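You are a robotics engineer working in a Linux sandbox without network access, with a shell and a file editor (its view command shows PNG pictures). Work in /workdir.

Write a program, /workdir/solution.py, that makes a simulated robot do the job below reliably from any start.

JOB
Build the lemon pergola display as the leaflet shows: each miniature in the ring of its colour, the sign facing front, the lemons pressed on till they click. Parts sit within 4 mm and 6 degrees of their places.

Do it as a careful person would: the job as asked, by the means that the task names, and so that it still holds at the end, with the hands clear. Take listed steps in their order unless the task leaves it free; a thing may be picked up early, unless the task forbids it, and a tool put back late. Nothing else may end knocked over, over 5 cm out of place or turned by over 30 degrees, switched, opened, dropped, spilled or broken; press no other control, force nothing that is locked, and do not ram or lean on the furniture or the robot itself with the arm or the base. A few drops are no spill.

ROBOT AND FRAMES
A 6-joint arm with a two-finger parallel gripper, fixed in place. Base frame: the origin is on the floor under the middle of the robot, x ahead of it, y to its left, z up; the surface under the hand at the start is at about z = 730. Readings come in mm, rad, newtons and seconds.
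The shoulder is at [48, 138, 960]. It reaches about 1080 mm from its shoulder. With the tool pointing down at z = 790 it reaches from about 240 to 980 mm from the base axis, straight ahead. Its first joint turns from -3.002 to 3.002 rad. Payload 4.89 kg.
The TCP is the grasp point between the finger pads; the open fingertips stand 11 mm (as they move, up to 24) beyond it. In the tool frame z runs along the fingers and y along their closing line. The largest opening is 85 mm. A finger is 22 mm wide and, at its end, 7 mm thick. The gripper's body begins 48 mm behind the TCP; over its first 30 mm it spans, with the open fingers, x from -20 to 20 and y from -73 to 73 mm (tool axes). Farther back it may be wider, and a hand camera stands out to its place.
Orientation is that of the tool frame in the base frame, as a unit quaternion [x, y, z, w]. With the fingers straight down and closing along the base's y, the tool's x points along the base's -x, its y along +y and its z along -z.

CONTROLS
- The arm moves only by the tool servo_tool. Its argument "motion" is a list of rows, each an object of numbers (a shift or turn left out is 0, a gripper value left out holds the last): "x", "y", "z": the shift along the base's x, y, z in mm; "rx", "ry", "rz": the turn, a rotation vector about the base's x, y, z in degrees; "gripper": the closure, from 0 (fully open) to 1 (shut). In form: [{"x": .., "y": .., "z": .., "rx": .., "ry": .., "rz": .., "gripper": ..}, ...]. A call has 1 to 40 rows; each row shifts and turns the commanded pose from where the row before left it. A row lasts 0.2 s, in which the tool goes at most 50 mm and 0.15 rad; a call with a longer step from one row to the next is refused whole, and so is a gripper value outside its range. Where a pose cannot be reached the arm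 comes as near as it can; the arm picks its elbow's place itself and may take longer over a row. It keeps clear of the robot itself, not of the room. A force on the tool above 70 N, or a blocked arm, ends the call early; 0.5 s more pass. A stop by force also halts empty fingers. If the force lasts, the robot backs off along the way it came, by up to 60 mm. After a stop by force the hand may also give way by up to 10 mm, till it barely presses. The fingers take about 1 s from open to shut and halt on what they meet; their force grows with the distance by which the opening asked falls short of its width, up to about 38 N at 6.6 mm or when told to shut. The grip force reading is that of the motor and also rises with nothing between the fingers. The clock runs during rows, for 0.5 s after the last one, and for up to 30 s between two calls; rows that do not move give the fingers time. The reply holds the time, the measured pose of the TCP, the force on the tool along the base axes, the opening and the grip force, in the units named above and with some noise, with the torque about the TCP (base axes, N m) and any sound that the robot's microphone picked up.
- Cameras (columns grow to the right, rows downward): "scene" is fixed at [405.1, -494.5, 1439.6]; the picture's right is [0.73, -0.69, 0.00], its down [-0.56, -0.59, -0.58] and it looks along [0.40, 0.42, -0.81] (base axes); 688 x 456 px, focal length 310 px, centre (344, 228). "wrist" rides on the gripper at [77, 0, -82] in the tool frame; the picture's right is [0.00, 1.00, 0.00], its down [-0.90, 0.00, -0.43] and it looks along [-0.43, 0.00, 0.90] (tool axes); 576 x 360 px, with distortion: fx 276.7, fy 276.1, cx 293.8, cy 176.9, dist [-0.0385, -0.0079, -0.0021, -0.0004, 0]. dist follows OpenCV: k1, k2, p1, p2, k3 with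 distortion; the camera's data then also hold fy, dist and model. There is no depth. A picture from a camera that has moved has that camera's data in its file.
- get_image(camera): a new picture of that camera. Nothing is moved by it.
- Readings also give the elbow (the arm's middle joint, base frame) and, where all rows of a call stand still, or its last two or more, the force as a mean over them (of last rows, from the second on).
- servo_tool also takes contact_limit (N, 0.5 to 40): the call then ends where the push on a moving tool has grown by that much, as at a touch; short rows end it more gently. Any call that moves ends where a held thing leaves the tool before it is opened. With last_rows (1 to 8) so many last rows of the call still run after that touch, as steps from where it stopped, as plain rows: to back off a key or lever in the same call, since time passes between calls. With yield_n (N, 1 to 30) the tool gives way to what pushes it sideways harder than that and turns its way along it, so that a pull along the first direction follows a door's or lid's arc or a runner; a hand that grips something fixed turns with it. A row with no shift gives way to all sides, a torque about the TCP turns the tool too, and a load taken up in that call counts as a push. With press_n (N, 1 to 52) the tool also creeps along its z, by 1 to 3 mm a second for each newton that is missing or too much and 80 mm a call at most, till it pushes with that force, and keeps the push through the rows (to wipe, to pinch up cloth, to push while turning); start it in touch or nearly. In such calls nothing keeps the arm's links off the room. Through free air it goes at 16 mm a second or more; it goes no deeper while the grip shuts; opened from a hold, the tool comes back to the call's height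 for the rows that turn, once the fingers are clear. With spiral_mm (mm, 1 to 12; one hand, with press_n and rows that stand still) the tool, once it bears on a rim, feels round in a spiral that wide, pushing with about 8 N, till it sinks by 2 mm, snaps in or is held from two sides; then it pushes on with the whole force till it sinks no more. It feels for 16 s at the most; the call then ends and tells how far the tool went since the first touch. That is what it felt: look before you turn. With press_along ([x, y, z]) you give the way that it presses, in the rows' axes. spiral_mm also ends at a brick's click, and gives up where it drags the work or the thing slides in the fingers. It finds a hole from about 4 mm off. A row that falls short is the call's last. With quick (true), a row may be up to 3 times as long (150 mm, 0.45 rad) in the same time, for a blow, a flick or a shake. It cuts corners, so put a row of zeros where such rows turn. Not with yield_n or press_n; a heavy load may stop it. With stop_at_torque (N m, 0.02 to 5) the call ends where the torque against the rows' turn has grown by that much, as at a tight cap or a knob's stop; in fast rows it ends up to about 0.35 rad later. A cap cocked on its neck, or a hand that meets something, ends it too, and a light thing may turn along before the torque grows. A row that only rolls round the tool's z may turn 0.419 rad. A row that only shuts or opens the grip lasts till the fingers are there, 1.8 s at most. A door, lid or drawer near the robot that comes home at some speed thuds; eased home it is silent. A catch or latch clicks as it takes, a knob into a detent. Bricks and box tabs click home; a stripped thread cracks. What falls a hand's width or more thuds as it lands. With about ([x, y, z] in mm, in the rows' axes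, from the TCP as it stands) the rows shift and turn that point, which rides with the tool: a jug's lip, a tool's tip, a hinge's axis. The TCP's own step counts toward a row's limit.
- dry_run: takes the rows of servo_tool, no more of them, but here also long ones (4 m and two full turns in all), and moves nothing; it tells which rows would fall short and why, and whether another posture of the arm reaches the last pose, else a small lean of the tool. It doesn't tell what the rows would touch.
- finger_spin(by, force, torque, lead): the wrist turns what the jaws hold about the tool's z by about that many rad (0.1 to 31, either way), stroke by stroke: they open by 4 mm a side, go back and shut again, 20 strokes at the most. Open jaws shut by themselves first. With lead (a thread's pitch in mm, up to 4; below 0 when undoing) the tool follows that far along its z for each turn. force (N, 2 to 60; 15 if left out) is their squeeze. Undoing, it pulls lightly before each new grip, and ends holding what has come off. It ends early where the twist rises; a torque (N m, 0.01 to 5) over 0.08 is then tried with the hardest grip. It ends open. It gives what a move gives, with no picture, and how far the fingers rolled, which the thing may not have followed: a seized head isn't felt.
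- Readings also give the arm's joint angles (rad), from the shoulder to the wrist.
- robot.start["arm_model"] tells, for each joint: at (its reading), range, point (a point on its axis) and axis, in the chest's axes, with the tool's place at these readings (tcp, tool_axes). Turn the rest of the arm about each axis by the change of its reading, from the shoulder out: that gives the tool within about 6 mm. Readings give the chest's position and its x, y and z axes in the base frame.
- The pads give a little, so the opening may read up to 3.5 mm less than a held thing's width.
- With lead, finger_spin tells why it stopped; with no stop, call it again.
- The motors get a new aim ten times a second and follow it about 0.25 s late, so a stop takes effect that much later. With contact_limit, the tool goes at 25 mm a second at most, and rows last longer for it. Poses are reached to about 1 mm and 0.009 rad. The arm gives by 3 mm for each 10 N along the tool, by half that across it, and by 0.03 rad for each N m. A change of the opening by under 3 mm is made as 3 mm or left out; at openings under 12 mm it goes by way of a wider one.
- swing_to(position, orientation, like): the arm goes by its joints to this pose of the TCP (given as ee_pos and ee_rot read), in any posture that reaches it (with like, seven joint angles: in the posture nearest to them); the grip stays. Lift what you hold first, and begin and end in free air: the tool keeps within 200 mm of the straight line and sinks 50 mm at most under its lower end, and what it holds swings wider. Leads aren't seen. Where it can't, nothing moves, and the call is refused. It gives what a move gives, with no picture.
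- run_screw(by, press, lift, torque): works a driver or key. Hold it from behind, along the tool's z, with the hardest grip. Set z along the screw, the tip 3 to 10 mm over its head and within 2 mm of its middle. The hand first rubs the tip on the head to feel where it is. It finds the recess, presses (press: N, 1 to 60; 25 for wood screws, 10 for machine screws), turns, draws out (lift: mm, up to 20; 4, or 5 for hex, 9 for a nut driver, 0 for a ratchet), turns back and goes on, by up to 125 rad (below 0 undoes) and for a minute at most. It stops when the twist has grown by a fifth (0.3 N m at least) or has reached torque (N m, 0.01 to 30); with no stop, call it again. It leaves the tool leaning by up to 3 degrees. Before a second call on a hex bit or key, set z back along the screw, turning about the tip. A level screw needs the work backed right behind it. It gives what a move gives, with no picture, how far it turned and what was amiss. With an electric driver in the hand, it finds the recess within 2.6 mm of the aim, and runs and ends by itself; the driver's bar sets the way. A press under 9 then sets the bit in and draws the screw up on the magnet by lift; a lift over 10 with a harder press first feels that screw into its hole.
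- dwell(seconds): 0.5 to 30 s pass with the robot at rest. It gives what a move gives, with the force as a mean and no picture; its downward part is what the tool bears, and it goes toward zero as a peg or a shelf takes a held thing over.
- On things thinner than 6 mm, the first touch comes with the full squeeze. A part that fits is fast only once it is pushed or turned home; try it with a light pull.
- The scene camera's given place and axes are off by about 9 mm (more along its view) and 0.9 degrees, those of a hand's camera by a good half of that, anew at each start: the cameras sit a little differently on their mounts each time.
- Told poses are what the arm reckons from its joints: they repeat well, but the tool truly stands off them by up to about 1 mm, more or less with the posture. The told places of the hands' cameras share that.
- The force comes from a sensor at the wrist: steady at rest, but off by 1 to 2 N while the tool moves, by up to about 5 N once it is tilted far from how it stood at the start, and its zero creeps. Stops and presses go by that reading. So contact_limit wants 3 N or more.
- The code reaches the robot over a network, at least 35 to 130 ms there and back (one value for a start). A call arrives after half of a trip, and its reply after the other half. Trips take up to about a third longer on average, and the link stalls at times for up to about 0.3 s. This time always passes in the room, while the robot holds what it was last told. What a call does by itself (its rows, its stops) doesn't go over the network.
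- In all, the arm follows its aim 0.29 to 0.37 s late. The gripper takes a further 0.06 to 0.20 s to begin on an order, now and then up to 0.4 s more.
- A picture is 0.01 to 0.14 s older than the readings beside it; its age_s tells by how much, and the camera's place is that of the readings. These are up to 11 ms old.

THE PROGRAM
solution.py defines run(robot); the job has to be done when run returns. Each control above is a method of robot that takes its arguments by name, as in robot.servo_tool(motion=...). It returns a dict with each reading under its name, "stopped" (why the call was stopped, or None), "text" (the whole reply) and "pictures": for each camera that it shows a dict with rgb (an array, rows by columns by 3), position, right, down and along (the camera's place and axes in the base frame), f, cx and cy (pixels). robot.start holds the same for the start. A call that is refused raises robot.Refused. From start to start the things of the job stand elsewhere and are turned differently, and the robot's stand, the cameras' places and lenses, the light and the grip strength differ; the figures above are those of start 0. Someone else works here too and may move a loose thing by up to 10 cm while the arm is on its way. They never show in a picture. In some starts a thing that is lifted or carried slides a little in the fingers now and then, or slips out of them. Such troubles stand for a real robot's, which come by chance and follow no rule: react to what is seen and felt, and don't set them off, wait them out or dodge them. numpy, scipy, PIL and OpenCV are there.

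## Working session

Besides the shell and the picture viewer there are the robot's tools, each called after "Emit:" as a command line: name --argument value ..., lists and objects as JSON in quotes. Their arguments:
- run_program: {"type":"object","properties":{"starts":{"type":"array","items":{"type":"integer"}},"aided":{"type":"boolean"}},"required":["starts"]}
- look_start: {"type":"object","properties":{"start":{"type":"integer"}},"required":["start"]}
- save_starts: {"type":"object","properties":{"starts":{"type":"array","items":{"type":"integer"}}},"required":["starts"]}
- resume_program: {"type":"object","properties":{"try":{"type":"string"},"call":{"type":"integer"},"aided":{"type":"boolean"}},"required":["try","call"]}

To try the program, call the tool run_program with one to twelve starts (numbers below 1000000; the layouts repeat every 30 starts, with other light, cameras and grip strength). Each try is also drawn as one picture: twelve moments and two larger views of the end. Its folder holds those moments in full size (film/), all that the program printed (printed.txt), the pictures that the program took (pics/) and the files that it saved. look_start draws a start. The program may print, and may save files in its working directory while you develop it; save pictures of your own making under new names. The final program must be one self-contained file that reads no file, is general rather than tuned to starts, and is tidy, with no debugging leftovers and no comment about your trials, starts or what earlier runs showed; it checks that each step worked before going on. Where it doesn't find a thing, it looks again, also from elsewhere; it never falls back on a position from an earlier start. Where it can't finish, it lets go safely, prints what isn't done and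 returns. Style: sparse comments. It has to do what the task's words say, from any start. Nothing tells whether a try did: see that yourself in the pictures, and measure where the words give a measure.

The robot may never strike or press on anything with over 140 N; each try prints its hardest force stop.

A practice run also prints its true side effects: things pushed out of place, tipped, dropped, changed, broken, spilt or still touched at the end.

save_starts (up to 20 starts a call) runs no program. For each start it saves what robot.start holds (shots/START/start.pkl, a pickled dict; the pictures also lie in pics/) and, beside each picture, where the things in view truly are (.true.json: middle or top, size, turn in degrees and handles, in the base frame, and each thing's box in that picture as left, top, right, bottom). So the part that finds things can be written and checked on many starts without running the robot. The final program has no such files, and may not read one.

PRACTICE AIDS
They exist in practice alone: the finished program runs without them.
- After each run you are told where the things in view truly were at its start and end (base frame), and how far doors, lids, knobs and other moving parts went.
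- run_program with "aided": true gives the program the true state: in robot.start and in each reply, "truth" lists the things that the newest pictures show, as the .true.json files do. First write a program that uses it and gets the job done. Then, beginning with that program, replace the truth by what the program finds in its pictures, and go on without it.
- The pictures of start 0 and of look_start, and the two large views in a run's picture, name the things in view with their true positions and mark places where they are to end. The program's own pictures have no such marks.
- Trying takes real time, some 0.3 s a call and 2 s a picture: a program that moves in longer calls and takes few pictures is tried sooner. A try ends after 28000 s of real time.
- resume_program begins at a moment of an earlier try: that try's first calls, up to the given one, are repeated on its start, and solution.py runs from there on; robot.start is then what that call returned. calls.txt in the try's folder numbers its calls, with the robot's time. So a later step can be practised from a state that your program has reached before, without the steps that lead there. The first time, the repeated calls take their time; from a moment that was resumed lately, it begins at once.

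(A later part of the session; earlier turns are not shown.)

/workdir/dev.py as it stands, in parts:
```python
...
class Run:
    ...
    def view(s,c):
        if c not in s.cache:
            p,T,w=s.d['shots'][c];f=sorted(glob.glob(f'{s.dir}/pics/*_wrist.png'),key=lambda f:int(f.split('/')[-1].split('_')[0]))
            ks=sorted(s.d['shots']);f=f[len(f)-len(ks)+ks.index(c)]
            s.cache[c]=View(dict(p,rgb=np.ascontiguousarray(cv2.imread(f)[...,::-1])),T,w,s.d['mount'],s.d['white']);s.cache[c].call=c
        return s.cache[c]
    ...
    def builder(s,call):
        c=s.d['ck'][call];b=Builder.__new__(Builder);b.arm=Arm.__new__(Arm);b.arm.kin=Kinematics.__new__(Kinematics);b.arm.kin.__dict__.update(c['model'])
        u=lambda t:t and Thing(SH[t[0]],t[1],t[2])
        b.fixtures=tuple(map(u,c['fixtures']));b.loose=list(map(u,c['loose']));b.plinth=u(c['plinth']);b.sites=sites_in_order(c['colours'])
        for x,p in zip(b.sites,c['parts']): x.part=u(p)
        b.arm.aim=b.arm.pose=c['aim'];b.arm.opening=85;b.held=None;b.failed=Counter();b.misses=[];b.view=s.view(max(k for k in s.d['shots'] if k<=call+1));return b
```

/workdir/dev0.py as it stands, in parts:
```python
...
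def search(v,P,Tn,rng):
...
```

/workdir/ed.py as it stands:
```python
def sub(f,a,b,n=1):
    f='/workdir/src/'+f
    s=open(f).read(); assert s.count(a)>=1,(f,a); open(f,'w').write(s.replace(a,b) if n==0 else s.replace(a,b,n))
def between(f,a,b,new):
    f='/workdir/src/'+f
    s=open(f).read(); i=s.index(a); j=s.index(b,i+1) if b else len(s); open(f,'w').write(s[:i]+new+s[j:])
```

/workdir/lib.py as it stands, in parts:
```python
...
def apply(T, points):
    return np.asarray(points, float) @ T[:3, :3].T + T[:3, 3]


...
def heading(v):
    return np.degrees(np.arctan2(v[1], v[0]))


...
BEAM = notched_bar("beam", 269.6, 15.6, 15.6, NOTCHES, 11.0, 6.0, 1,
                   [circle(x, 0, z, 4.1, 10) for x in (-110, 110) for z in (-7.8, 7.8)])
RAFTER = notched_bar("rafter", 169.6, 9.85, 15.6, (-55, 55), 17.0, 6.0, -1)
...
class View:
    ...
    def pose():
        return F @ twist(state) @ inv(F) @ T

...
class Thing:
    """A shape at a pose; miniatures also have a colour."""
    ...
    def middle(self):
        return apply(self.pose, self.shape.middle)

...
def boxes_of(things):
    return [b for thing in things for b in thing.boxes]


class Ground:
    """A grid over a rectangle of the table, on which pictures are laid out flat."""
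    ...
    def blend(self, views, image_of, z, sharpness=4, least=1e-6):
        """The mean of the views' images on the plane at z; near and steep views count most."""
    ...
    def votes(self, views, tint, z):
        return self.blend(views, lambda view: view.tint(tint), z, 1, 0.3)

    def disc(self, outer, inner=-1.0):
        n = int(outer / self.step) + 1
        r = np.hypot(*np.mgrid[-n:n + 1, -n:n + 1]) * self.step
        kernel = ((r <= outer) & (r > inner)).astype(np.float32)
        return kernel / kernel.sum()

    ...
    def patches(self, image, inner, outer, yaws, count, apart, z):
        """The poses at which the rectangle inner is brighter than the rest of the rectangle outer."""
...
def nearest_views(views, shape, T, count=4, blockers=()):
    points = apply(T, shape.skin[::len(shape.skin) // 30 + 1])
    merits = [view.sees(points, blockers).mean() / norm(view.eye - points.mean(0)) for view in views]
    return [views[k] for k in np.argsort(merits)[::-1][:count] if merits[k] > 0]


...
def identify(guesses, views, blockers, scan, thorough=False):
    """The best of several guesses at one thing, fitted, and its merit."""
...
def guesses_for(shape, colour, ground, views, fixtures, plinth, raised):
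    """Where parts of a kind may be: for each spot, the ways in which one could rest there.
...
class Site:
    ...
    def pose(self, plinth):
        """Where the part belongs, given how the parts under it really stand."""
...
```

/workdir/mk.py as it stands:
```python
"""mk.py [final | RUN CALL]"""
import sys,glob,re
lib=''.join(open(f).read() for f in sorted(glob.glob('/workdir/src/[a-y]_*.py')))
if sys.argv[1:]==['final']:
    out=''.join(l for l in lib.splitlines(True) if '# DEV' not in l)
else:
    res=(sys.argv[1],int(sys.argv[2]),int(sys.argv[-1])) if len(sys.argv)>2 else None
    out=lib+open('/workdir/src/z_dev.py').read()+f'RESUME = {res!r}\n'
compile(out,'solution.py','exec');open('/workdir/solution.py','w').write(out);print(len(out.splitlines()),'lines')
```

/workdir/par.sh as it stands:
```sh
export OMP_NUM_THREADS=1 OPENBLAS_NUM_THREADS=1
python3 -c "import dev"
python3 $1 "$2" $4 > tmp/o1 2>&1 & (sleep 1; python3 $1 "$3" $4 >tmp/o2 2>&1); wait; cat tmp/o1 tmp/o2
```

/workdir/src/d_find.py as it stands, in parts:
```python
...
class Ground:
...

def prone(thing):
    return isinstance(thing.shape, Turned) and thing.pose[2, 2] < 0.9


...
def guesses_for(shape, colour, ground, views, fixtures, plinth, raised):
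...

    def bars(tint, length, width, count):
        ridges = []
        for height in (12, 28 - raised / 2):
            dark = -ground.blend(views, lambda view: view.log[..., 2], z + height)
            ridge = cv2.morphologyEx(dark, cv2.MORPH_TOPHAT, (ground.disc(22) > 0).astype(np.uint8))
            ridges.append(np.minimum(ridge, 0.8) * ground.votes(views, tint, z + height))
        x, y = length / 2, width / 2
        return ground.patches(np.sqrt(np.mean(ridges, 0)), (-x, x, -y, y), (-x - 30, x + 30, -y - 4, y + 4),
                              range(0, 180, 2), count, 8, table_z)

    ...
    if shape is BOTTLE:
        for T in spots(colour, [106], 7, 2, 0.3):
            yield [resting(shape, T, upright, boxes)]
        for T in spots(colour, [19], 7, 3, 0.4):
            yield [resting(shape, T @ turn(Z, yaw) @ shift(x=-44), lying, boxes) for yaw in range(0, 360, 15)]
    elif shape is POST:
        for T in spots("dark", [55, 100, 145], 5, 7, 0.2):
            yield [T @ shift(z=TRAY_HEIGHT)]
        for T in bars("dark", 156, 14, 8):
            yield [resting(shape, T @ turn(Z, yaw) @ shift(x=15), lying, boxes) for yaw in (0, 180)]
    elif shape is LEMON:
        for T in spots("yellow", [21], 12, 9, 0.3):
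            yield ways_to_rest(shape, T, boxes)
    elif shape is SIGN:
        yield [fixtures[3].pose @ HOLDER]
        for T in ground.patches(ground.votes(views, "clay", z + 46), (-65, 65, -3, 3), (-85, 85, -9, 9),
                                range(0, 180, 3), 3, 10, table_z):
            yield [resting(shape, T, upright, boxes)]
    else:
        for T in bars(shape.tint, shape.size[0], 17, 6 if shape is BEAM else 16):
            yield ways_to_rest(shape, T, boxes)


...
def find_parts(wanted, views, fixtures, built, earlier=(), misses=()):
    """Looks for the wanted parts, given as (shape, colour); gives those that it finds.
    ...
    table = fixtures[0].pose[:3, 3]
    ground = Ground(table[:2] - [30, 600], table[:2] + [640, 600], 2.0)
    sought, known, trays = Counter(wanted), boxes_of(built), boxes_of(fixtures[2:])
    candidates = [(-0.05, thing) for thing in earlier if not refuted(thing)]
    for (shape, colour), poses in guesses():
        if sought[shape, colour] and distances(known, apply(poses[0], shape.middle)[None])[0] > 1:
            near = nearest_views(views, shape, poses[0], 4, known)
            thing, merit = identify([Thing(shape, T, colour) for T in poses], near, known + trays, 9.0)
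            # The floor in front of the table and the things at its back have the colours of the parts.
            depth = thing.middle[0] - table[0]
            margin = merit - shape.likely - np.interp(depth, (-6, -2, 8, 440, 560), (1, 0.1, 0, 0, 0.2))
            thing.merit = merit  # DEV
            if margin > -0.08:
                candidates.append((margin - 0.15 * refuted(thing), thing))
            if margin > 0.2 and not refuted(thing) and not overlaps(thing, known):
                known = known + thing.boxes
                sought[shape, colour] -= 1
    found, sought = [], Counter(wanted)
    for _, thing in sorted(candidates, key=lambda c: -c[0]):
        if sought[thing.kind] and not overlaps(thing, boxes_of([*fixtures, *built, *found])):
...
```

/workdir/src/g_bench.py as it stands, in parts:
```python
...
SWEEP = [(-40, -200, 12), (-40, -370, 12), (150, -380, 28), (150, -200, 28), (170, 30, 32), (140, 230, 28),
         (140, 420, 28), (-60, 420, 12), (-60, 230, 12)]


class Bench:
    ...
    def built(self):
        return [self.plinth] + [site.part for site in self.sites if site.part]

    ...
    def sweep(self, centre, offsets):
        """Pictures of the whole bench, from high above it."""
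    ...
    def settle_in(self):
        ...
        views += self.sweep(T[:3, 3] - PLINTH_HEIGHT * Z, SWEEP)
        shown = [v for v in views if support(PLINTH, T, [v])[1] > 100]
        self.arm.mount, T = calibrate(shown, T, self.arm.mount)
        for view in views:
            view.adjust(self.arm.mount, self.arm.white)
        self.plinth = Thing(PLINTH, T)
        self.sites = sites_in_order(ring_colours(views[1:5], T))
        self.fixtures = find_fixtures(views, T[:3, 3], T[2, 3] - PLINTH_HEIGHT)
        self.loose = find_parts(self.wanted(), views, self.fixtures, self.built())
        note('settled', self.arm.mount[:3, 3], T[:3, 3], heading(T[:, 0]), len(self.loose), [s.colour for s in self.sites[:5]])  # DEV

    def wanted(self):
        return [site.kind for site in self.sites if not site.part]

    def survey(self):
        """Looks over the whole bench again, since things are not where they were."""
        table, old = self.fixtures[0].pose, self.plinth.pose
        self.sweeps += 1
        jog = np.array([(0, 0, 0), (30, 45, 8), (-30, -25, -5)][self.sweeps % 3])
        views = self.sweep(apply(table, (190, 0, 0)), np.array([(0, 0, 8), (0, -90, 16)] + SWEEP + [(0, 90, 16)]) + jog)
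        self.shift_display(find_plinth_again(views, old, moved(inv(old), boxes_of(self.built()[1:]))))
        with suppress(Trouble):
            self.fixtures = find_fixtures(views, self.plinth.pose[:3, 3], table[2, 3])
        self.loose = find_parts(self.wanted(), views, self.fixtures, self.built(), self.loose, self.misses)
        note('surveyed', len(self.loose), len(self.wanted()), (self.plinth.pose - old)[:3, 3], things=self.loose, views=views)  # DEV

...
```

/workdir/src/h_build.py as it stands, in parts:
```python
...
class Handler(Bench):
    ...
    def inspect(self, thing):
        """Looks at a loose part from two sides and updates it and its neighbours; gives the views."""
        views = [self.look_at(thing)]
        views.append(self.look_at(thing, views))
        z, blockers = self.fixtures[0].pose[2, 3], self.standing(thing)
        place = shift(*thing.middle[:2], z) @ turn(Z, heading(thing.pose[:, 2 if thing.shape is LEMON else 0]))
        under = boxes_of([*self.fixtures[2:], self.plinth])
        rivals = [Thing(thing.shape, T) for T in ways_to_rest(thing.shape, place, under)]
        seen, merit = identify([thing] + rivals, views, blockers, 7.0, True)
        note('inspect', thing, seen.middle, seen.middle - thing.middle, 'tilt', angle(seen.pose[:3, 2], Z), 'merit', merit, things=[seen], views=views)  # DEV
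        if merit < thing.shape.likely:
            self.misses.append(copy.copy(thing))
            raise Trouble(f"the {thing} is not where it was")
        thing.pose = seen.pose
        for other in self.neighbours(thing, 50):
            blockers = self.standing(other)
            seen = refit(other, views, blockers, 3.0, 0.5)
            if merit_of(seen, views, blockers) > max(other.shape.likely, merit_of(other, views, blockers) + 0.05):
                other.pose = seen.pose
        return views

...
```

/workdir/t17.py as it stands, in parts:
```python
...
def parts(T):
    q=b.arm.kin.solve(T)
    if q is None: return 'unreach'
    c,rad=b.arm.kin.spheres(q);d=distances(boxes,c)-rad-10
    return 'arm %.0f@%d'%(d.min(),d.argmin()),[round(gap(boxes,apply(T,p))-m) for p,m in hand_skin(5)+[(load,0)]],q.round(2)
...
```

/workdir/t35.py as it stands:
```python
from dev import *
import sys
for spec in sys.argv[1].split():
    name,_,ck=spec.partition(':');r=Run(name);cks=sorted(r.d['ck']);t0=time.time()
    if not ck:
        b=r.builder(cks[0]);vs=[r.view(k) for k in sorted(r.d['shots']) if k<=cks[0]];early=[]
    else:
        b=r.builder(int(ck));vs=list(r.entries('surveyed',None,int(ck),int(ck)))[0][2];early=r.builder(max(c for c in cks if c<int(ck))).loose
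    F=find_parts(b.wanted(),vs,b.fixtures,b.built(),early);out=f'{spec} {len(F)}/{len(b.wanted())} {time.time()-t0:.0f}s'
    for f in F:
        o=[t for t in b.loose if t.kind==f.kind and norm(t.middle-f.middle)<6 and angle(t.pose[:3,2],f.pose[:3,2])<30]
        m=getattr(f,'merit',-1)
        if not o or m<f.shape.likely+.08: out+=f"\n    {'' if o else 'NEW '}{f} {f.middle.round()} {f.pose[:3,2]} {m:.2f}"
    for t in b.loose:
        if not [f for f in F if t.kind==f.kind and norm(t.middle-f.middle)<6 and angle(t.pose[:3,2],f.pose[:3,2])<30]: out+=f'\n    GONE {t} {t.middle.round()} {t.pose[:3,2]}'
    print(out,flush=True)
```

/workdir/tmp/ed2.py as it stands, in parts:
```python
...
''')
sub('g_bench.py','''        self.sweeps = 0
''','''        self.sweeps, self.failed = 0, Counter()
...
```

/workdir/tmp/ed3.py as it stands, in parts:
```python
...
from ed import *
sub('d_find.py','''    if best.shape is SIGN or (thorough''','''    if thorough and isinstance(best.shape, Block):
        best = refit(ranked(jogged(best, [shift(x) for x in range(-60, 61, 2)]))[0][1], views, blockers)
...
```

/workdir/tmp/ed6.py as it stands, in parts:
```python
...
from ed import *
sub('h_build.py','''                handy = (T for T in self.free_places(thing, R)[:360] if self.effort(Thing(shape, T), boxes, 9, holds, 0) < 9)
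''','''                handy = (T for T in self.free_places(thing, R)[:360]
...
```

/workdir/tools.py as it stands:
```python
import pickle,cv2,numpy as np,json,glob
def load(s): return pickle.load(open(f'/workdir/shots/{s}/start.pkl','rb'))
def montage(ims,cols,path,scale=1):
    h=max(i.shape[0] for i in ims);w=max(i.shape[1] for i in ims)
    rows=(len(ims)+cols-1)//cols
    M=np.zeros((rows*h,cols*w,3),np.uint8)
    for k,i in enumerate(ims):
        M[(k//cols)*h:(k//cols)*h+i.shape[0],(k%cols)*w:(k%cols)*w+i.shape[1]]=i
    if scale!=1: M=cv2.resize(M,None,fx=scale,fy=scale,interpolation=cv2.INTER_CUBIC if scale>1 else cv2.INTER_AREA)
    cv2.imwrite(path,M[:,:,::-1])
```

```bash
cd /workdir && cat > t36.py <<'E'
from dev import *
import sys,lib
r=Run('027_start17');cks=sorted(r.d['ck']);b=r.builder(cks[0]);vs=[r.view(k) for k in sorted(r.d['shots']) if k<=cks[0]]
print([(str(t),t.middle.round()) for t in b.loose if t.shape in (BEAM,RAFTER)],b.fixtures[0].pose[:3,3])
table=b.fixtures[0].pose[:3,3];g=Ground(table[:2] - [30, 600], table[:2] + [640, 600], 2.0)
for up in (0,22):
  for poses in guesses_for(BEAM,None,g,vs,b.fixtures,b.plinth,up):
    near=nearest_views(vs,BEAM,poses[0],4)
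    th,m=identify([Thing(BEAM,T) for T in poses],near,boxes_of(b.fixtures[2:]),9.)
    print(up,poses[0][:3,3],round(heading(poses[0][:,0])),th.middle,round(m,2),[v.call for v in near])
ims=[v.rgb for v in vs if v.call in (16,19,21,23)]
im=(g.blend(vs,lambda v:v.rgb.astype(np.float32),745.)).astype(np.uint8)
cv2.imwrite('tmp/a.png',np.vstack([np.hstack(ims[:2]),np.hstack(ims[2:4]),cv2.resize(im,(1152,643))])[...,::-1])
E
python3 t36.py
```

```text
[('beam', array([ 794., -388.,  754.])), ('rafter', array([ 656., -317.,  754.])), ('rafter', array([ 644., -381.,  754.])), ('rafter', array([ 608., -445.,  746.])), ('rafter', array([ 657., -266.,  754.]))] [500.06 -45.34 729.9 ]
0 [896.06 382.66 763.76] 4 [898.38 383.28 749.9 ] 0.18 [25, 21, 23, 2]
0 [880.06 170.66 764.  ] 0 [884.8  170.69 753.81] 0.19 [23, 21, 25, 6]
0 [ 790.06 -387.34  753.7 ] 86 [ 794.44 -387.92  754.5 ] 0.79 [17, 19, 15, 2]
0 [882.06 278.66 764.  ] 164 [891.73 275.1  752.44] 0.12 [25, 23, 21, 6]
0 [ 688.06 -321.34  753.7 ] 178 [ 689.32 -326.62  749.75] 0.39 [13, 15, 19, 17]
0 [826.06 376.66 765.21] 6 [822.26 378.56 760.74] 0.16 [25, 23, 2, 27]
22 [ 778.06 -387.34  745.7 ] 88 [ 778.9  -388.09  754.71] 0.45 [17, 19, 15, 2]
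22 [878.06 380.66 764.12] 4 [868.75 382.39 755.82] 0.15 [25, 21, 23, 2]
22 [854.06 170.66 764.48] 0 [861.13 170.35 761.27] 0.19 [23, 25, 21, 29]
22 [758.06 266.66 745.7 ] 88 [769.08 269.75 729.37] 0.07 [23, 25, 29, 21]
22 [814.06 376.66 765.45] 4 [826.12 376.67 762.29] 0.19 [25, 23, 2, 27]
22 [874.06 280.66 764.12] 164 [880.73 278.53 768.3 ] 0.13 [25, 23, 21, 2]Traceback (most recent call last):
  File "/workdir/t36.py", line 13, in <module>
    cv2.imwrite('tmp/a.png',np.vstack([np.hstack(ims[:2]),np.hstack(ims[2:4]),cv2.resize(im,(1152,643))])[...,::-1])
                            ~~~~~~~~~^^^^^^^^^^^^^^^^^^^^^^^^^^^^^^^^^^^^^^^^^^^^^^^^^^^^^^^^^^^^^^^^^^^^
    return _nx.concatenate(arrs, 0, dtype=dtype, casting=casting)
           ~~~~~~~~~~~~~~~^^^^^^^^^^^^^^^^^^^^^^^^^^^^^^^^^^^^^^^
ValueError: all the input array dimensions except for the concatenation axis must match exactly, but along dimension 1, the array at index 0 has size 1152 and the array at index 1 has size 576
```

View /workdir/tmp/a.png

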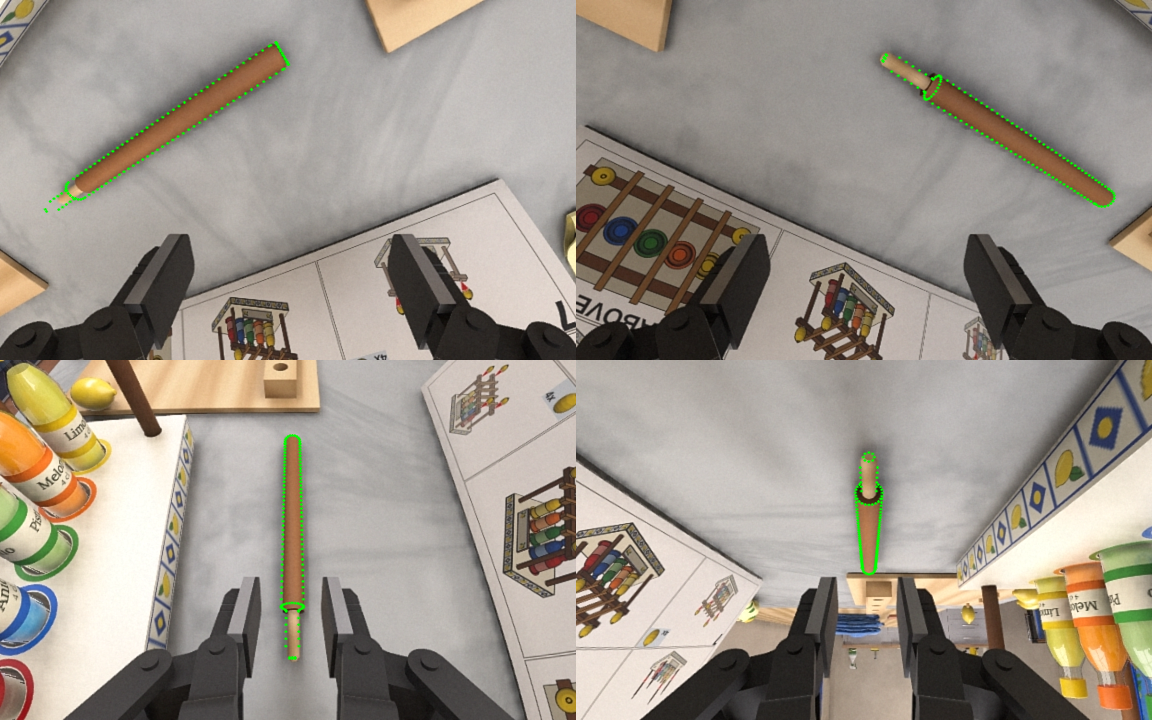

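```bash
cd /workdir && sed -i 's/in (16,19,21,23)/in (15,17,19,21)/' t36.py && python3 t36.py >/dev/null && echo ok
```

```text
ok
```

View /workdir/tmp/a.png

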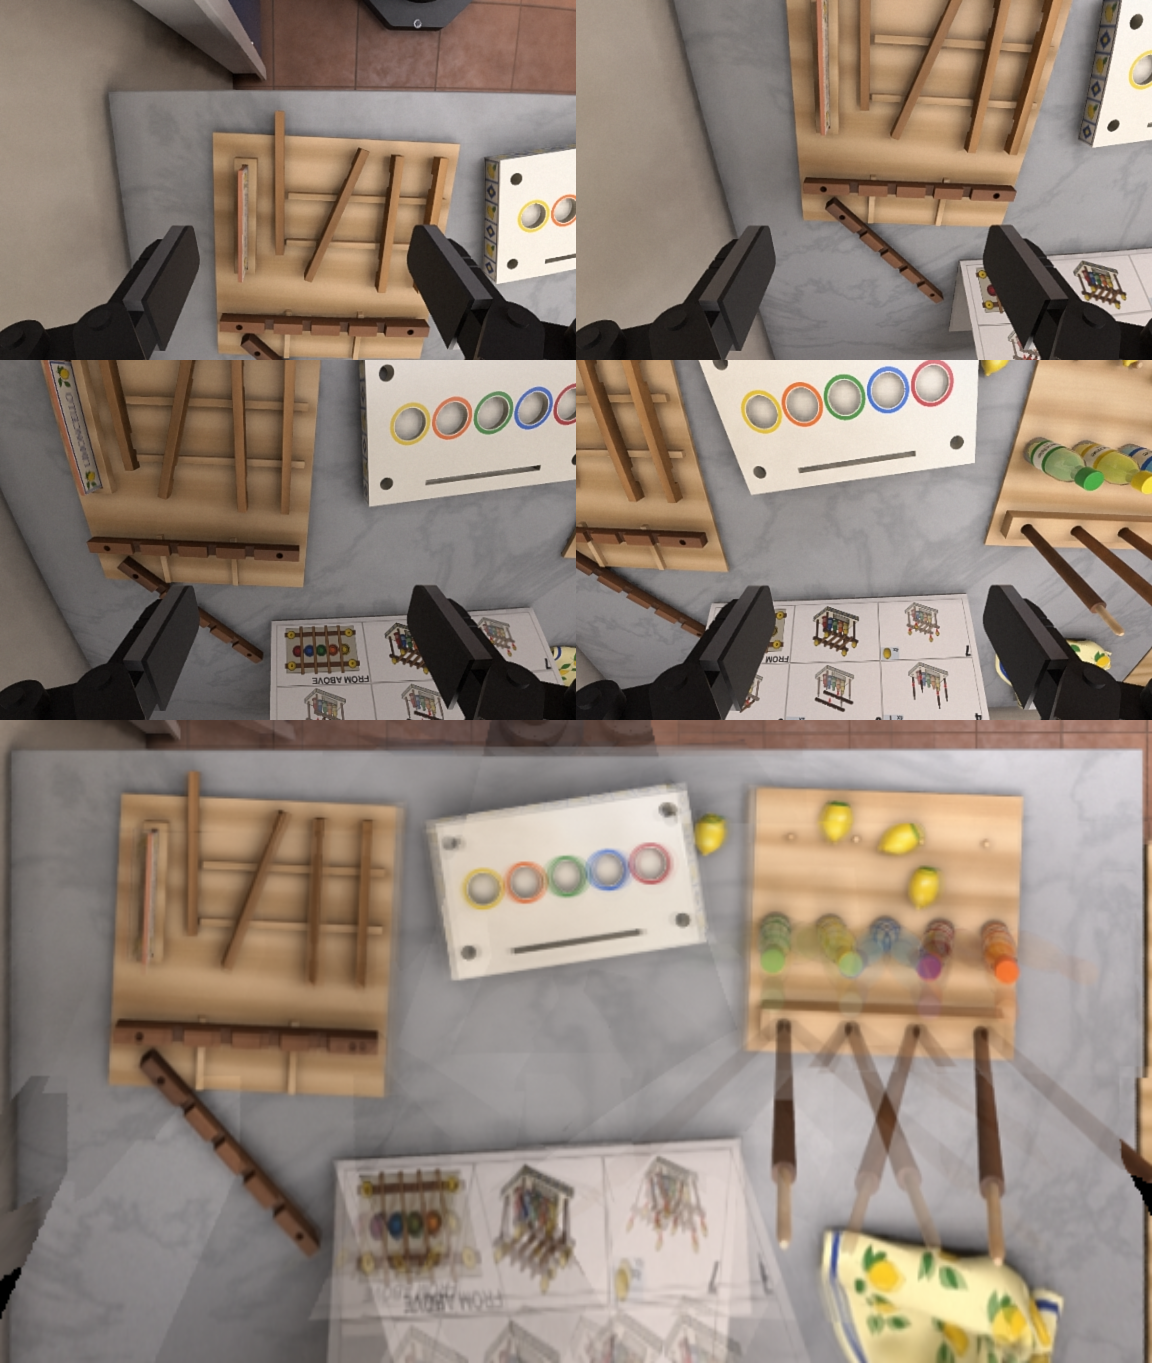

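```bash
cd /workdir && cat > t37.py <<'E'
from dev import *
r=Run('027_start17');cks=sorted(r.d['ck']);b=r.builder(cks[0]);views=[r.view(k) for k in sorted(r.d['shots']) if k<=cks[0]]
table=b.fixtures[0].pose[:3,3];ground=Ground(table[:2] - [30, 600], table[:2] + [640, 600], 2.0);z=730.
out=[]
for mode in (0,1):
    ridges=[]
    for height in (12,28):
        dark = -ground.blend(views, lambda view: view.log[..., 2], z + height)
        ridge = cv2.morphologyEx(dark, cv2.MORPH_TOPHAT, (ground.disc(22) > 0).astype(np.uint8))
        v=ground.votes(views,'brown', z + height)
        ridges.append(np.minimum(ridge, 0.8) * v if mode==0 else np.minimum(ridge,.5)*v**2)
    im=np.sqrt(np.mean(ridges,0));x,y=135,8.5
    P=ground.patches(im, (-x, x, -y, y), (-x - 30, x + 30, -y - 4, y + 4),range(0, 180, 2), 14, 8, z)
    print([T[:2,3].round().astype(int).tolist() for T in P]);out+= [np.hstack([im,v])]
cv2.imwrite('tmp/a.png',(np.vstack(out)*255).clip(0,255).astype(np.uint8))
E
python3 t37.py
```

```text
[[896, 383], [880, 171], [790, -387], [882, 279], [686, -321], [828, 377], [768, 265], [688, -271], [702, -271], [678, -395], [920, -403], [610, -369], [592, -447], [868, -447]]
[[794, -387], [702, -271], [688, -269], [698, -321], [894, 383], [768, 265], [680, -395], [594, -447], [610, -369], [880, 171], [616, -267], [572, -381], [610, -317], [920, -405]]
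```

View /workdir/tmp/a.png

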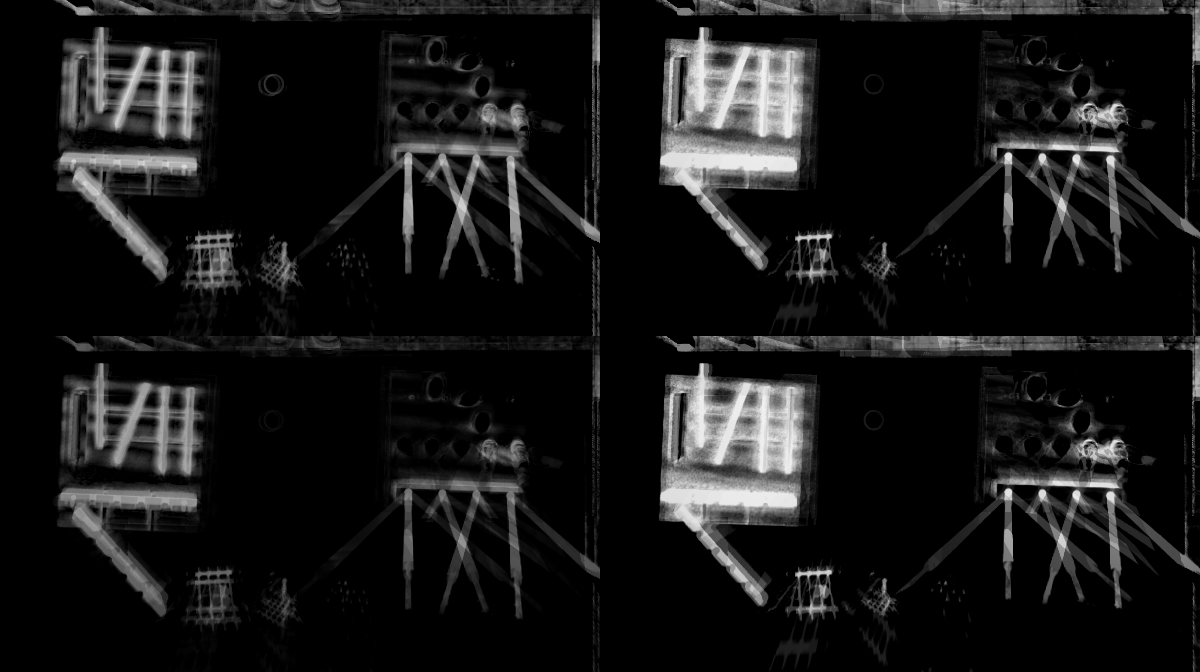

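```bash
cd /workdir && python3 - <<'E'
from ed import *
sub('d_find.py','def bars(tint, length, width, count):','def bars(tint, length, width):')
sub('d_find.py','''        x, y = length / 2, width / 2
''','''        x, y = length / 2, width / 2 + raised / 7
''')
sub('d_find.py','range(0, 180, 2), count, 8, table_z)','range(0, 180, 2), 16, 8, table_z)')
sub('d_find.py','bars("dark", 156, 14, 8)','bars("brown", 156, 14)')
sub('d_find.py','bars(shape.tint, shape.size[0], 17, 6 if shape is BEAM else 16)','bars(shape.tint, shape.size[0], 22 if shape is BEAM else 17)')
sub('g_bench.py','''         (140, 420, 28), (-60, 420, 12), (-60, 230, 12)]
''','''         (140, 420, 28), (-60, 420, 12), (-60, 230, 12)]
BACK_SWEEP = [(280, 440, 42), (260, 220, 40), (260, 0, 40), (280, -220, 40), (280, -400, 42)]
''')
sub('g_bench.py','''        self.loose = find_parts(self.wanted(), views, self.fixtures, self.built())
''','''        self.search(views)
''')
sub('g_bench.py','''        self.loose = find_parts(self.wanted(), views, self.fixtures, self.built(), self.loose, self.misses)
''','''        self.search(views)
''')
sub('g_bench.py','''    def survey(self):''','''    def search(self, views):
        """Finds the loose parts in the views, and looks further back on the bench where some are missing."""
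        self.loose = find_parts(self.wanted(), views, self.fixtures, self.built(), self.loose, self.misses)
        if len(self.loose) < len(self.wanted()):
            views += self.sweep(apply(self.fixtures[0].pose, (190, 0, 0)), BACK_SWEEP)
            self.loose = find_parts(self.wanted(), views, self.fixtures, self.built(), self.loose, self.misses)

    def survey(self):''')
E
bash par.sh t35.py "027_start17:346 027_start17:400 027_start11:418 027_start16 022_start6 022_start7" "027_start17 027_start14 022_start0 022_start1 022_start9"
```

```text
027_start17:346 12/12 14s
    NEW post [709.  51. 762.] [-0.69 -0.66  0.29] 0.93
    NEW beam [ 922. -407.  743.] [0.03 0.01 1.  ] 0.76
    GONE post [ 866. -450.  743.] [-0.76 -0.64  0.05]
027_start17:400 11/11 9s
    NEW post [708.  51. 762.] [-0.69 -0.66  0.29] 0.91
    GONE post [729.  71. 754.] [ 0.69  0.66 -0.29]
027_start11:418 11/11 7s
027_start16 20/20 50s
    NEW lemon [456. 420. 747.] [0.98 0.21 0.02] 0.52
    GONE lemon [981. 323. 754.] [0.98 0.2  0.01]
022_start6 20/20 52s
022_start7 20/20 35s
    rafter [ 764. -342.  755.] [0.1  0.02 0.99] 0.50
027_start17 20/20 36s
    NEW beam [ 921. -406.  744.] [0.04 0.01 1.  ] 0.80
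027_start14 20/20 22s
022_start0 20/20 34s
022_start1 20/20 80s
022_start9 20/20 32s
```

```bash
cd /workdir && python3 - <<'E'
from ed import *
sub('d_find.py','''            # The floor in front of the table and the things at its back have the colours of the parts.
            depth = thing.middle[0] - table[0]
            margin = merit - shape.likely - np.interp(depth, (-6, -2, 8, 440, 560), (1, 0.1, 0, 0, 0.2))
''','''            margin = merit - merit_needed(thing, fixtures[0])
''')
sub('d_find.py','''def prone(thing):''','''def merit_needed(thing, table):
    """The least merit of a true find. The floor and the things at the table's back have the parts' colours, too."""
    return thing.shape.likely + np.interp(thing.middle[0] - table.pose[0, 3], (-6, -2, 8, 440, 560), (1, 0.1, 0, 0, 0.2))


def prone(thing):''')
sub('h_build.py','''        if merit < thing.shape.likely:
            self.misses''','''        if merit < merit_needed(seen, self.fixtures[0]):
            self.misses''')
E
python3 mk.py && python3 -c "import ast;ast.parse(open('solution.py').read())" && python3 -m pyflakes solution.py 2>/dev/null | head
```

```text
2083 lines
```

Emit:
run_program --starts '[16,17,18,19,20,21]'

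```text
start 16: the program ran to its end; ended at 971 s after 558 calls; force stops 0; side effects: none; picture: runs/028_start16/film.png
truly, at the start (base frame, mm): tiled pergola plinth middle [658.0, 24.0, 744.0], turned -87.0 degrees; chestnut post middle [748.0, 421.0, 831.0], turned -90.0 degrees; chestnut post middle [748.0, 353.0, 831.0], turned -90.0 degrees; chestnut post middle [748.0, 285.0, 831.0], turned -90.0 degrees; chestnut post middle [748.0, 217.0, 831.0], turned -90.0 degrees; notched beam middle [852.0, -360.0, 743.0], turned -128.0 degrees; notched beam middle [740.0, -311.0, 754.0], turned -90.0 degrees; pergola rafter middle [598.0, -196.0, 754.0], turned -90.0 degrees; pergola rafter middle [598.0, -246.0, 754.0], turned -90.0 degrees; pergola rafter middle [598.0, -296.0, 754.0], turned -90.0 degrees; pergola rafter middle [549.0, -351.0, 752.0], turned -64.0 degrees; lemon display miniature middle [643.0, 271.0, 789.0], turned -114.0 degrees; melon display miniature middle [653.0, 433.0, 789.0], turned -110.0 degrees; pistachio display miniature middle [653.0, 205.0, 789.0], turned -66.0 degrees; aniseed display miniature middle [642.0, 324.0, 789.0], turned 172.0 degrees; berry display miniature middle [653.0, 376.0, 789.0], turned -99.0 degrees
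truly, at the end (base frame, mm): tiled pergola plinth middle [658.0, 24.0, 744.0], turned -87.0 degrees; chestnut post middle [706.0, 136.0, 829.0], turned -102.0 degrees; chestnut post middle [609.0, -89.0, 829.0], turned -131.0 degrees; chestnut post middle [597.0, 130.0, 829.0], turned -102.0 degrees; chestnut post middle [719.0, -83.0, 829.0], turned -116.0 degrees; notched beam middle [603.0, 21.0, 901.0], turned -87.0 degrees; notched beam middle [713.0, 26.0, 901.0], turned -87.0 degrees; pergola rafter middle [654.0, 96.0, 905.0], turned -87.0 degrees; pergola rafter middle [656.0, 47.0, 905.0], turned -87.0 degrees; pergola rafter middle [662.0, -48.0, 905.0], turned -87.0 degrees; pergola rafter middle [659.0, 0.0, 905.0], turned 93.0 degrees; lemon display miniature middle [658.0, 110.0, 801.0], turned -141.0 degrees; melon display miniature middle [659.0, 66.0, 801.0], turned -91.0 degrees; pistachio display miniature middle [662.0, 24.0, 801.0], turned -32.0 degrees; aniseed display miniature middle [665.0, -20.0, 801.0], turned -155.0 degrees; berry display miniature middle [668.0, -62.0, 801.0], turned -81.0 degrees
All parts are placed.
calls 558 cpu 131

start 17: the program ran to its end; ended at 921 s after 498 calls; force stops 0; side effects: none; picture: runs/028_start17/film.png
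truly, at the start (base frame, mm): tiled pergola plinth middle [635.0, -55.0, 744.0], turned 98.0 degrees; chestnut post middle [788.0, 374.0, 831.0], turned -92.0 degrees; chestnut post middle [785.0, 306.0, 831.0], turned -92.0 degrees; chestnut post middle [783.0, 238.0, 831.0], turned -92.0 degrees; chestnut post middle [780.0, 170.0, 831.0], turned -92.0 degrees; notched beam middle [921.0, -406.0, 743.0], turned 40.0 degrees; notched beam middle [794.0, -388.0, 754.0], turned -93.0 degrees; pergola rafter middle [657.0, -267.0, 754.0], turned -93.0 degrees; pergola rafter middle [655.0, -316.0, 754.0], turned -93.0 degrees; pergola rafter middle [607.0, -445.0, 746.0], turned 89.0 degrees; pergola rafter middle [643.0, -381.0, 754.0], turned 69.0 degrees; lemon display miniature middle [687.0, 219.0, 789.0], turned -79.0 degrees; melon display miniature middle [693.0, 390.0, 789.0], turned -112.0 degrees; pistachio display miniature middle [685.0, 162.0, 789.0], turned -68.0 degrees; aniseed display miniature middle [689.0, 276.0, 789.0], turned -90.0 degrees; berry display miniature middle [691.0, 333.0, 789.0], turned -101.0 degrees
truly, at the end (base frame, mm): tiled pergola plinth middle [635.0, -55.0, 744.0], turned 99.0 degrees; chestnut post middle [788.0, 374.0, 831.0], turned -92.0 degrees; chestnut post middle [785.0, 306.0, 831.0], turned -92.0 degrees; chestnut post middle [783.0, 238.0, 831.0], turned -92.0 degrees; chestnut post middle [780.0, 170.0, 831.0], turned -92.0 degrees; notched beam middle [921.0, -406.0, 743.0], turned 41.0 degrees; notched beam middle [794.0, -388.0, 754.0], turned -93.0 degrees; pergola rafter middle [657.0, -267.0, 754.0], turned -93.0 degrees; pergola rafter middle [655.0, -317.0, 754.0], turned -93.0 degrees;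 pergola rafter middle [607.0, -440.0, 746.0], turned 87.0 degrees; pergola rafter middle [643.0, -381.0, 754.0], turned 69.0 degrees; lemon display miniature middle [643.0, -141.0, 801.0], turned -118.0 degrees; melon display miniature middle [636.0, -98.0, 801.0], turned -167.0 degrees; pistachio display miniature middle [630.0, -55.0, 801.0], turned -107.0 degrees; aniseed display miniature middle [623.0, -13.0, 801.0], turned -142.0 degrees; berry display miniature middle [617.0, 29.0, 801.0], turned -152.0 degrees
Not placed: 1 x sign, 4 x post, 2 x beam, 4 x rafter, 4 x lemon; the sign is not where it was.
calls 498 cpu 270

start 18: the program ran to its end; ended at 1168 s after 664 calls; force stops 0; side effects: none; picture: runs/028_start18/film.png
truly, at the start (base frame, mm): tiled pergola plinth middle [657.0, 9.0, 744.0], turned 19.0 degrees; chestnut post middle [748.0, 421.0, 831.0], turned -90.0 degrees; chestnut post middle [748.0, 353.0, 831.0], turned -90.0 degrees; chestnut post middle [748.0, 285.0, 831.0], turned -90.0 degrees; chestnut post middle [748.0, 217.0, 831.0], turned -90.0 degrees; notched beam middle [871.0, -356.0, 738.0], turned 68.0 degrees; notched beam middle [736.0, -366.0, 754.0], turned 93.0 degrees; pergola rafter middle [583.0, -213.0, 754.0], turned -89.0 degrees; pergola rafter middle [607.0, -253.0, 754.0], turned -99.0 degrees; pergola rafter middle [585.0, -312.0, 754.0], turned -89.0 degrees; pergola rafter middle [586.0, -362.0, 754.0], turned -89.0 degrees; lemon display miniature middle [653.0, 262.0, 789.0], turned -77.0 degrees; melon display miniature middle [653.0, 433.0, 789.0], turned -110.0 degrees; pistachio display miniature middle [653.0, 205.0, 789.0], turned -66.0 degrees; aniseed display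 miniature middle [643.0, 325.0, 789.0], turned -119.0 degrees; berry display miniature middle [653.0, 376.0, 789.0], turned -99.0 degrees
truly, at the end (base frame, mm): tiled pergola plinth middle [657.0, 9.0, 744.0], turned 19.0 degrees; chestnut post middle [743.0, 97.0, 829.0], turned -116.0 degrees; chestnut post middle [779.0, -7.0, 829.0], turned -115.0 degrees; chestnut post middle [571.0, -79.0, 829.0], turned -129.0 degrees; chestnut post middle [535.0, 25.0, 829.0], turned -108.0 degrees; notched beam middle [639.0, 61.0, 901.0], turned -161.0 degrees; notched beam middle [674.0, -43.0, 901.0], turned -161.0 degrees; pergola rafter middle [634.0, 2.0, 905.0], turned -161.0 degrees; pergola rafter middle [589.0, -15.0, 905.0], turned -161.0 degrees; pergola rafter middle [680.0, 17.0, 905.0], turned -161.0 degrees; pergola rafter middle [725.0, 33.0, 905.0], turned -161.0 degrees; lemon display miniature middle [575.0, -14.0, 801.0], turned -118.0 degrees; melon display miniature middle [614.0, 0.0, 801.0], turned -140.0 degrees; pistachio display miniature middle [655.0, 14.0, 801.0], turned -77.0 degrees; aniseed display miniature middle [696.0, 27.0, 801.0], turned -144.0 degrees; berry display miniature middle [736.0, 41.0, 801.0], turned -124.0 degrees
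All parts are placed.
calls 664 cpu 217

start 19: the program ran to its end; ended at 967 s after 562 calls; force stops 0; side effects: none; picture: runs/028_start19/film.png
truly, at the start (base frame, mm): tiled pergola plinth middle [714.0, -173.0, 744.0], turned -167.0 degrees; chestnut post middle [798.0, 271.0, 831.0], turned -90.0 degrees; chestnut post middle [798.0, 203.0, 831.0], turned -90.0 degrees; chestnut post middle [798.0, 135.0, 831.0], turned -90.0 degrees; chestnut post middle [798.0, 67.0, 831.0], turned -90.0 degrees; notched beam middle [847.0, -483.0, 754.0], turned -91.0 degrees; notched beam middle [799.0, -482.0, 754.0], turned -91.0 degrees; pergola rafter middle [659.0, -364.0, 754.0], turned -91.0 degrees; pergola rafter middle [618.0, -410.0, 753.0], turned -98.0 degrees; pergola rafter middle [690.0, -453.0, 754.0], turned 85.0 degrees; pergola rafter middle [656.0, -514.0, 754.0], turned -91.0 degrees; lemon display miniature middle [703.0, 112.0, 789.0], turned -77.0 degrees; melon display miniature middle [703.0, 283.0, 789.0], turned -110.0 degrees; pistachio display miniature middle [703.0, 55.0, 789.0], turned -66.0 degrees; aniseed display miniature middle [703.0, 169.0, 789.0], turned -88.0 degrees; berry display miniature middle [721.0, 226.0, 789.0], turned 107.0 degrees
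truly, at the end (base frame, mm): tiled pergola plinth middle [714.0, -173.0, 744.0], turned -167.0 degrees; chestnut post middle [620.0, -251.0, 829.0], turned -137.0 degrees; chestnut post middle [595.0, -144.0, 829.0], turned -122.0 degrees; chestnut post middle [809.0, -95.0, 829.0], turned -107.0 degrees; chestnut post middle [834.0, -201.0, 829.0], turned -107.0 degrees; notched beam middle [726.0, -227.0, 901.0], turned 13.0 degrees; notched beam middle [702.0, -119.0, 901.0], turned 13.0 degrees; pergola rafter middle [785.0, -156.0, 905.0], turned -167.0 degrees; pergola rafter middle [690.0, -178.0, 905.0], turned -167.0 degrees; pergola rafter middle [644.0, -189.0, 905.0], turned 13.0 degrees; pergola rafter middle [738.0, -167.0, 905.0], turned -168.0 degrees; lemon display miniature middle [800.0, -159.0, 801.0], turned -109.0 degrees; melon display miniature middle [757.0, -168.0, 801.0], turned -157.0 degrees; pistachio display miniature middle [715.0, -178.0, 801.0], turned -82.0 degrees; aniseed display miniature middle [673.0, -187.0, 801.0], turned -120.0 degrees; berry display miniature middle [631.0, -197.0, 801.0], turned 60.0 degrees
All parts are placed.
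calls 562 cpu 121

start 20: the program ran to its end; ended at 1115 s after 599 calls; force stops 0; side effects: none; picture: runs/028_start20/film.png
truly, at the start (base frame, mm): tiled pergola plinth middle [828.0, -96.0, 744.0], turned -90.0 degrees; chestnut post middle [898.0, 321.0, 831.0], turned -90.0 degrees; chestnut post middle [898.0, 253.0, 831.0], turned -90.0 degrees; chestnut post middle [898.0, 185.0, 831.0], turned -90.0 degrees; chestnut post middle [898.0, 117.0, 831.0], turned -90.0 degrees; notched beam middle [937.0, -403.0, 754.0], turned -88.0 degrees; notched beam middle [895.0, -459.0, 754.0], turned -84.0 degrees; pergola rafter middle [819.0, -276.0, 746.0], turned -107.0 degrees; pergola rafter middle [745.0, -345.0, 754.0], turned -88.0 degrees; pergola rafter middle [747.0, -395.0, 754.0], turned -88.0 degrees; pergola rafter middle [748.0, -445.0, 754.0], turned -88.0 degrees; lemon display miniature middle [803.0, 162.0, 789.0], turned -77.0 degrees; melon display miniature middle [803.0, 333.0, 789.0], turned -110.0 degrees; pistachio display miniature middle [803.0, 105.0, 789.0], turned -66.0 degrees; aniseed display miniature middle [803.0, 219.0, 789.0], turned -88.0 degrees; berry display miniature middle [786.0, 277.0, 789.0], turned -110.0 degrees
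truly, at the end (base frame, mm): tiled pergola plinth middle [828.0, -96.0, 744.0], turned -90.0 degrees; chestnut post middle [883.0, -206.0, 829.0], turned -135.0 degrees; chestnut post middle [883.0, 14.0, 829.0], turned -105.0 degrees; chestnut post middle [773.0, -205.0, 829.0], turned -119.0 degrees; chestnut post middle [773.0, 14.0, 829.0], turned -90.0 degrees; notched beam middle [883.0, -96.0, 901.0], turned 90.0 degrees; notched beam middle [774.0, -95.0, 901.0], turned -90.0 degrees; pergola rafter middle [828.0, -168.0, 905.0], turned -90.0 degrees; pergola rafter middle [828.0, -23.0, 905.0], turned -91.0 degrees; pergola rafter middle [829.0, -71.0, 905.0], turned -90.0 degrees; pergola rafter middle [828.0, -119.0, 905.0], turned -91.0 degrees; lemon display miniature middle [833.0, -10.0, 803.0], turned -77.0 degrees; melon display miniature middle [832.0, -53.0, 801.0], turned -80.0 degrees; pistachio display miniature middle [832.0, -96.0, 801.0], turned -25.0 degrees; aniseed display miniature middle [832.0, -139.0, 801.0], turned -58.0 degrees; berry display miniature middle [833.0, -180.0, 801.0], turned -169.0 degrees
All parts are placed.
calls 599 cpu 141

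start 21: the program ran to its end; ended at 1299 s after 717 calls; force stops 0; side effects: none; picture: runs/028_start21/film.png
truly, at the start (base frame, mm): tiled pergola plinth middle [653.0, 18.0, 744.0], turned -36.0 degrees; chestnut post middle [748.0, 421.0, 831.0], turned -90.0 degrees; chestnut post middle [748.0, 353.0, 831.0], turned -90.0 degrees; chestnut post middle [748.0, 285.0, 831.0], turned -90.0 degrees; chestnut post middle [748.0, 217.0, 831.0], turned -90.0 degrees; notched beam middle [839.0, -338.0, 738.0], turned -87.0 degrees; notched beam middle [743.0, -312.0, 754.0], turned -80.0 degrees; pergola rafter middle [584.0, -222.0, 754.0], turned -80.0 degrees; pergola rafter middle [592.0, -272.0, 754.0], turned -80.0 degrees; pergola rafter middle [601.0, -321.0, 754.0], turned -80.0 degrees; pergola rafter middle [609.0, -370.0, 754.0], turned -80.0 degrees; lemon display miniature middle [653.0, 262.0, 789.0], turned -77.0 degrees; melon display miniature middle [653.0, 433.0, 789.0], turned -110.0 degrees; pistachio display miniature middle [653.0, 205.0, 789.0], turned -66.0 degrees; aniseed display miniature middle [653.0, 319.0, 789.0], turned -88.0 degrees; berry display miniature middle [653.0, 376.0, 789.0], turned -99.0 degrees
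truly, at the end (base frame, mm): tiled pergola plinth middle [653.0, 18.0, 744.0], turned -36.0 degrees; chestnut post middle [597.0, 127.0, 829.0], turned -114.0 degrees; chestnut post middle [710.0, -92.0, 829.0], turned -126.0 degrees; chestnut post middle [532.0, 39.0, 829.0], turned -111.0 degrees; chestnut post middle [775.0, -3.0, 829.0], turned -111.0 degrees; notched beam middle [686.0, 62.0, 901.0], turned 144.0 degrees; notched beam middle [621.0, -27.0, 901.0], turned -36.0 degrees; pergola rafter middle [596.0, 60.0, 905.0], turned -37.0 degrees; pergola rafter middle [634.0, 32.0, 905.0], turned -36.0 degrees; pergola rafter middle [672.0, 3.0, 905.0], turned -37.0 degrees; pergola rafter middle [711.0, -25.0, 905.0], turned -37.0 degrees; lemon display miniature middle [587.0, 72.0, 801.0], turned -98.0 degrees; melon display miniature middle [622.0, 47.0, 801.0], turned -131.0 degrees; pistachio display miniature middle [656.0, 22.0, 801.0], turned -89.0 degrees; aniseed display miniature middle [690.0, -3.0, 801.0], turned -125.0 degrees; berry display miniature middle [724.0, -29.0, 801.0], turned -135.0 degrees
All parts are placed.
calls 717 cpu 162
```

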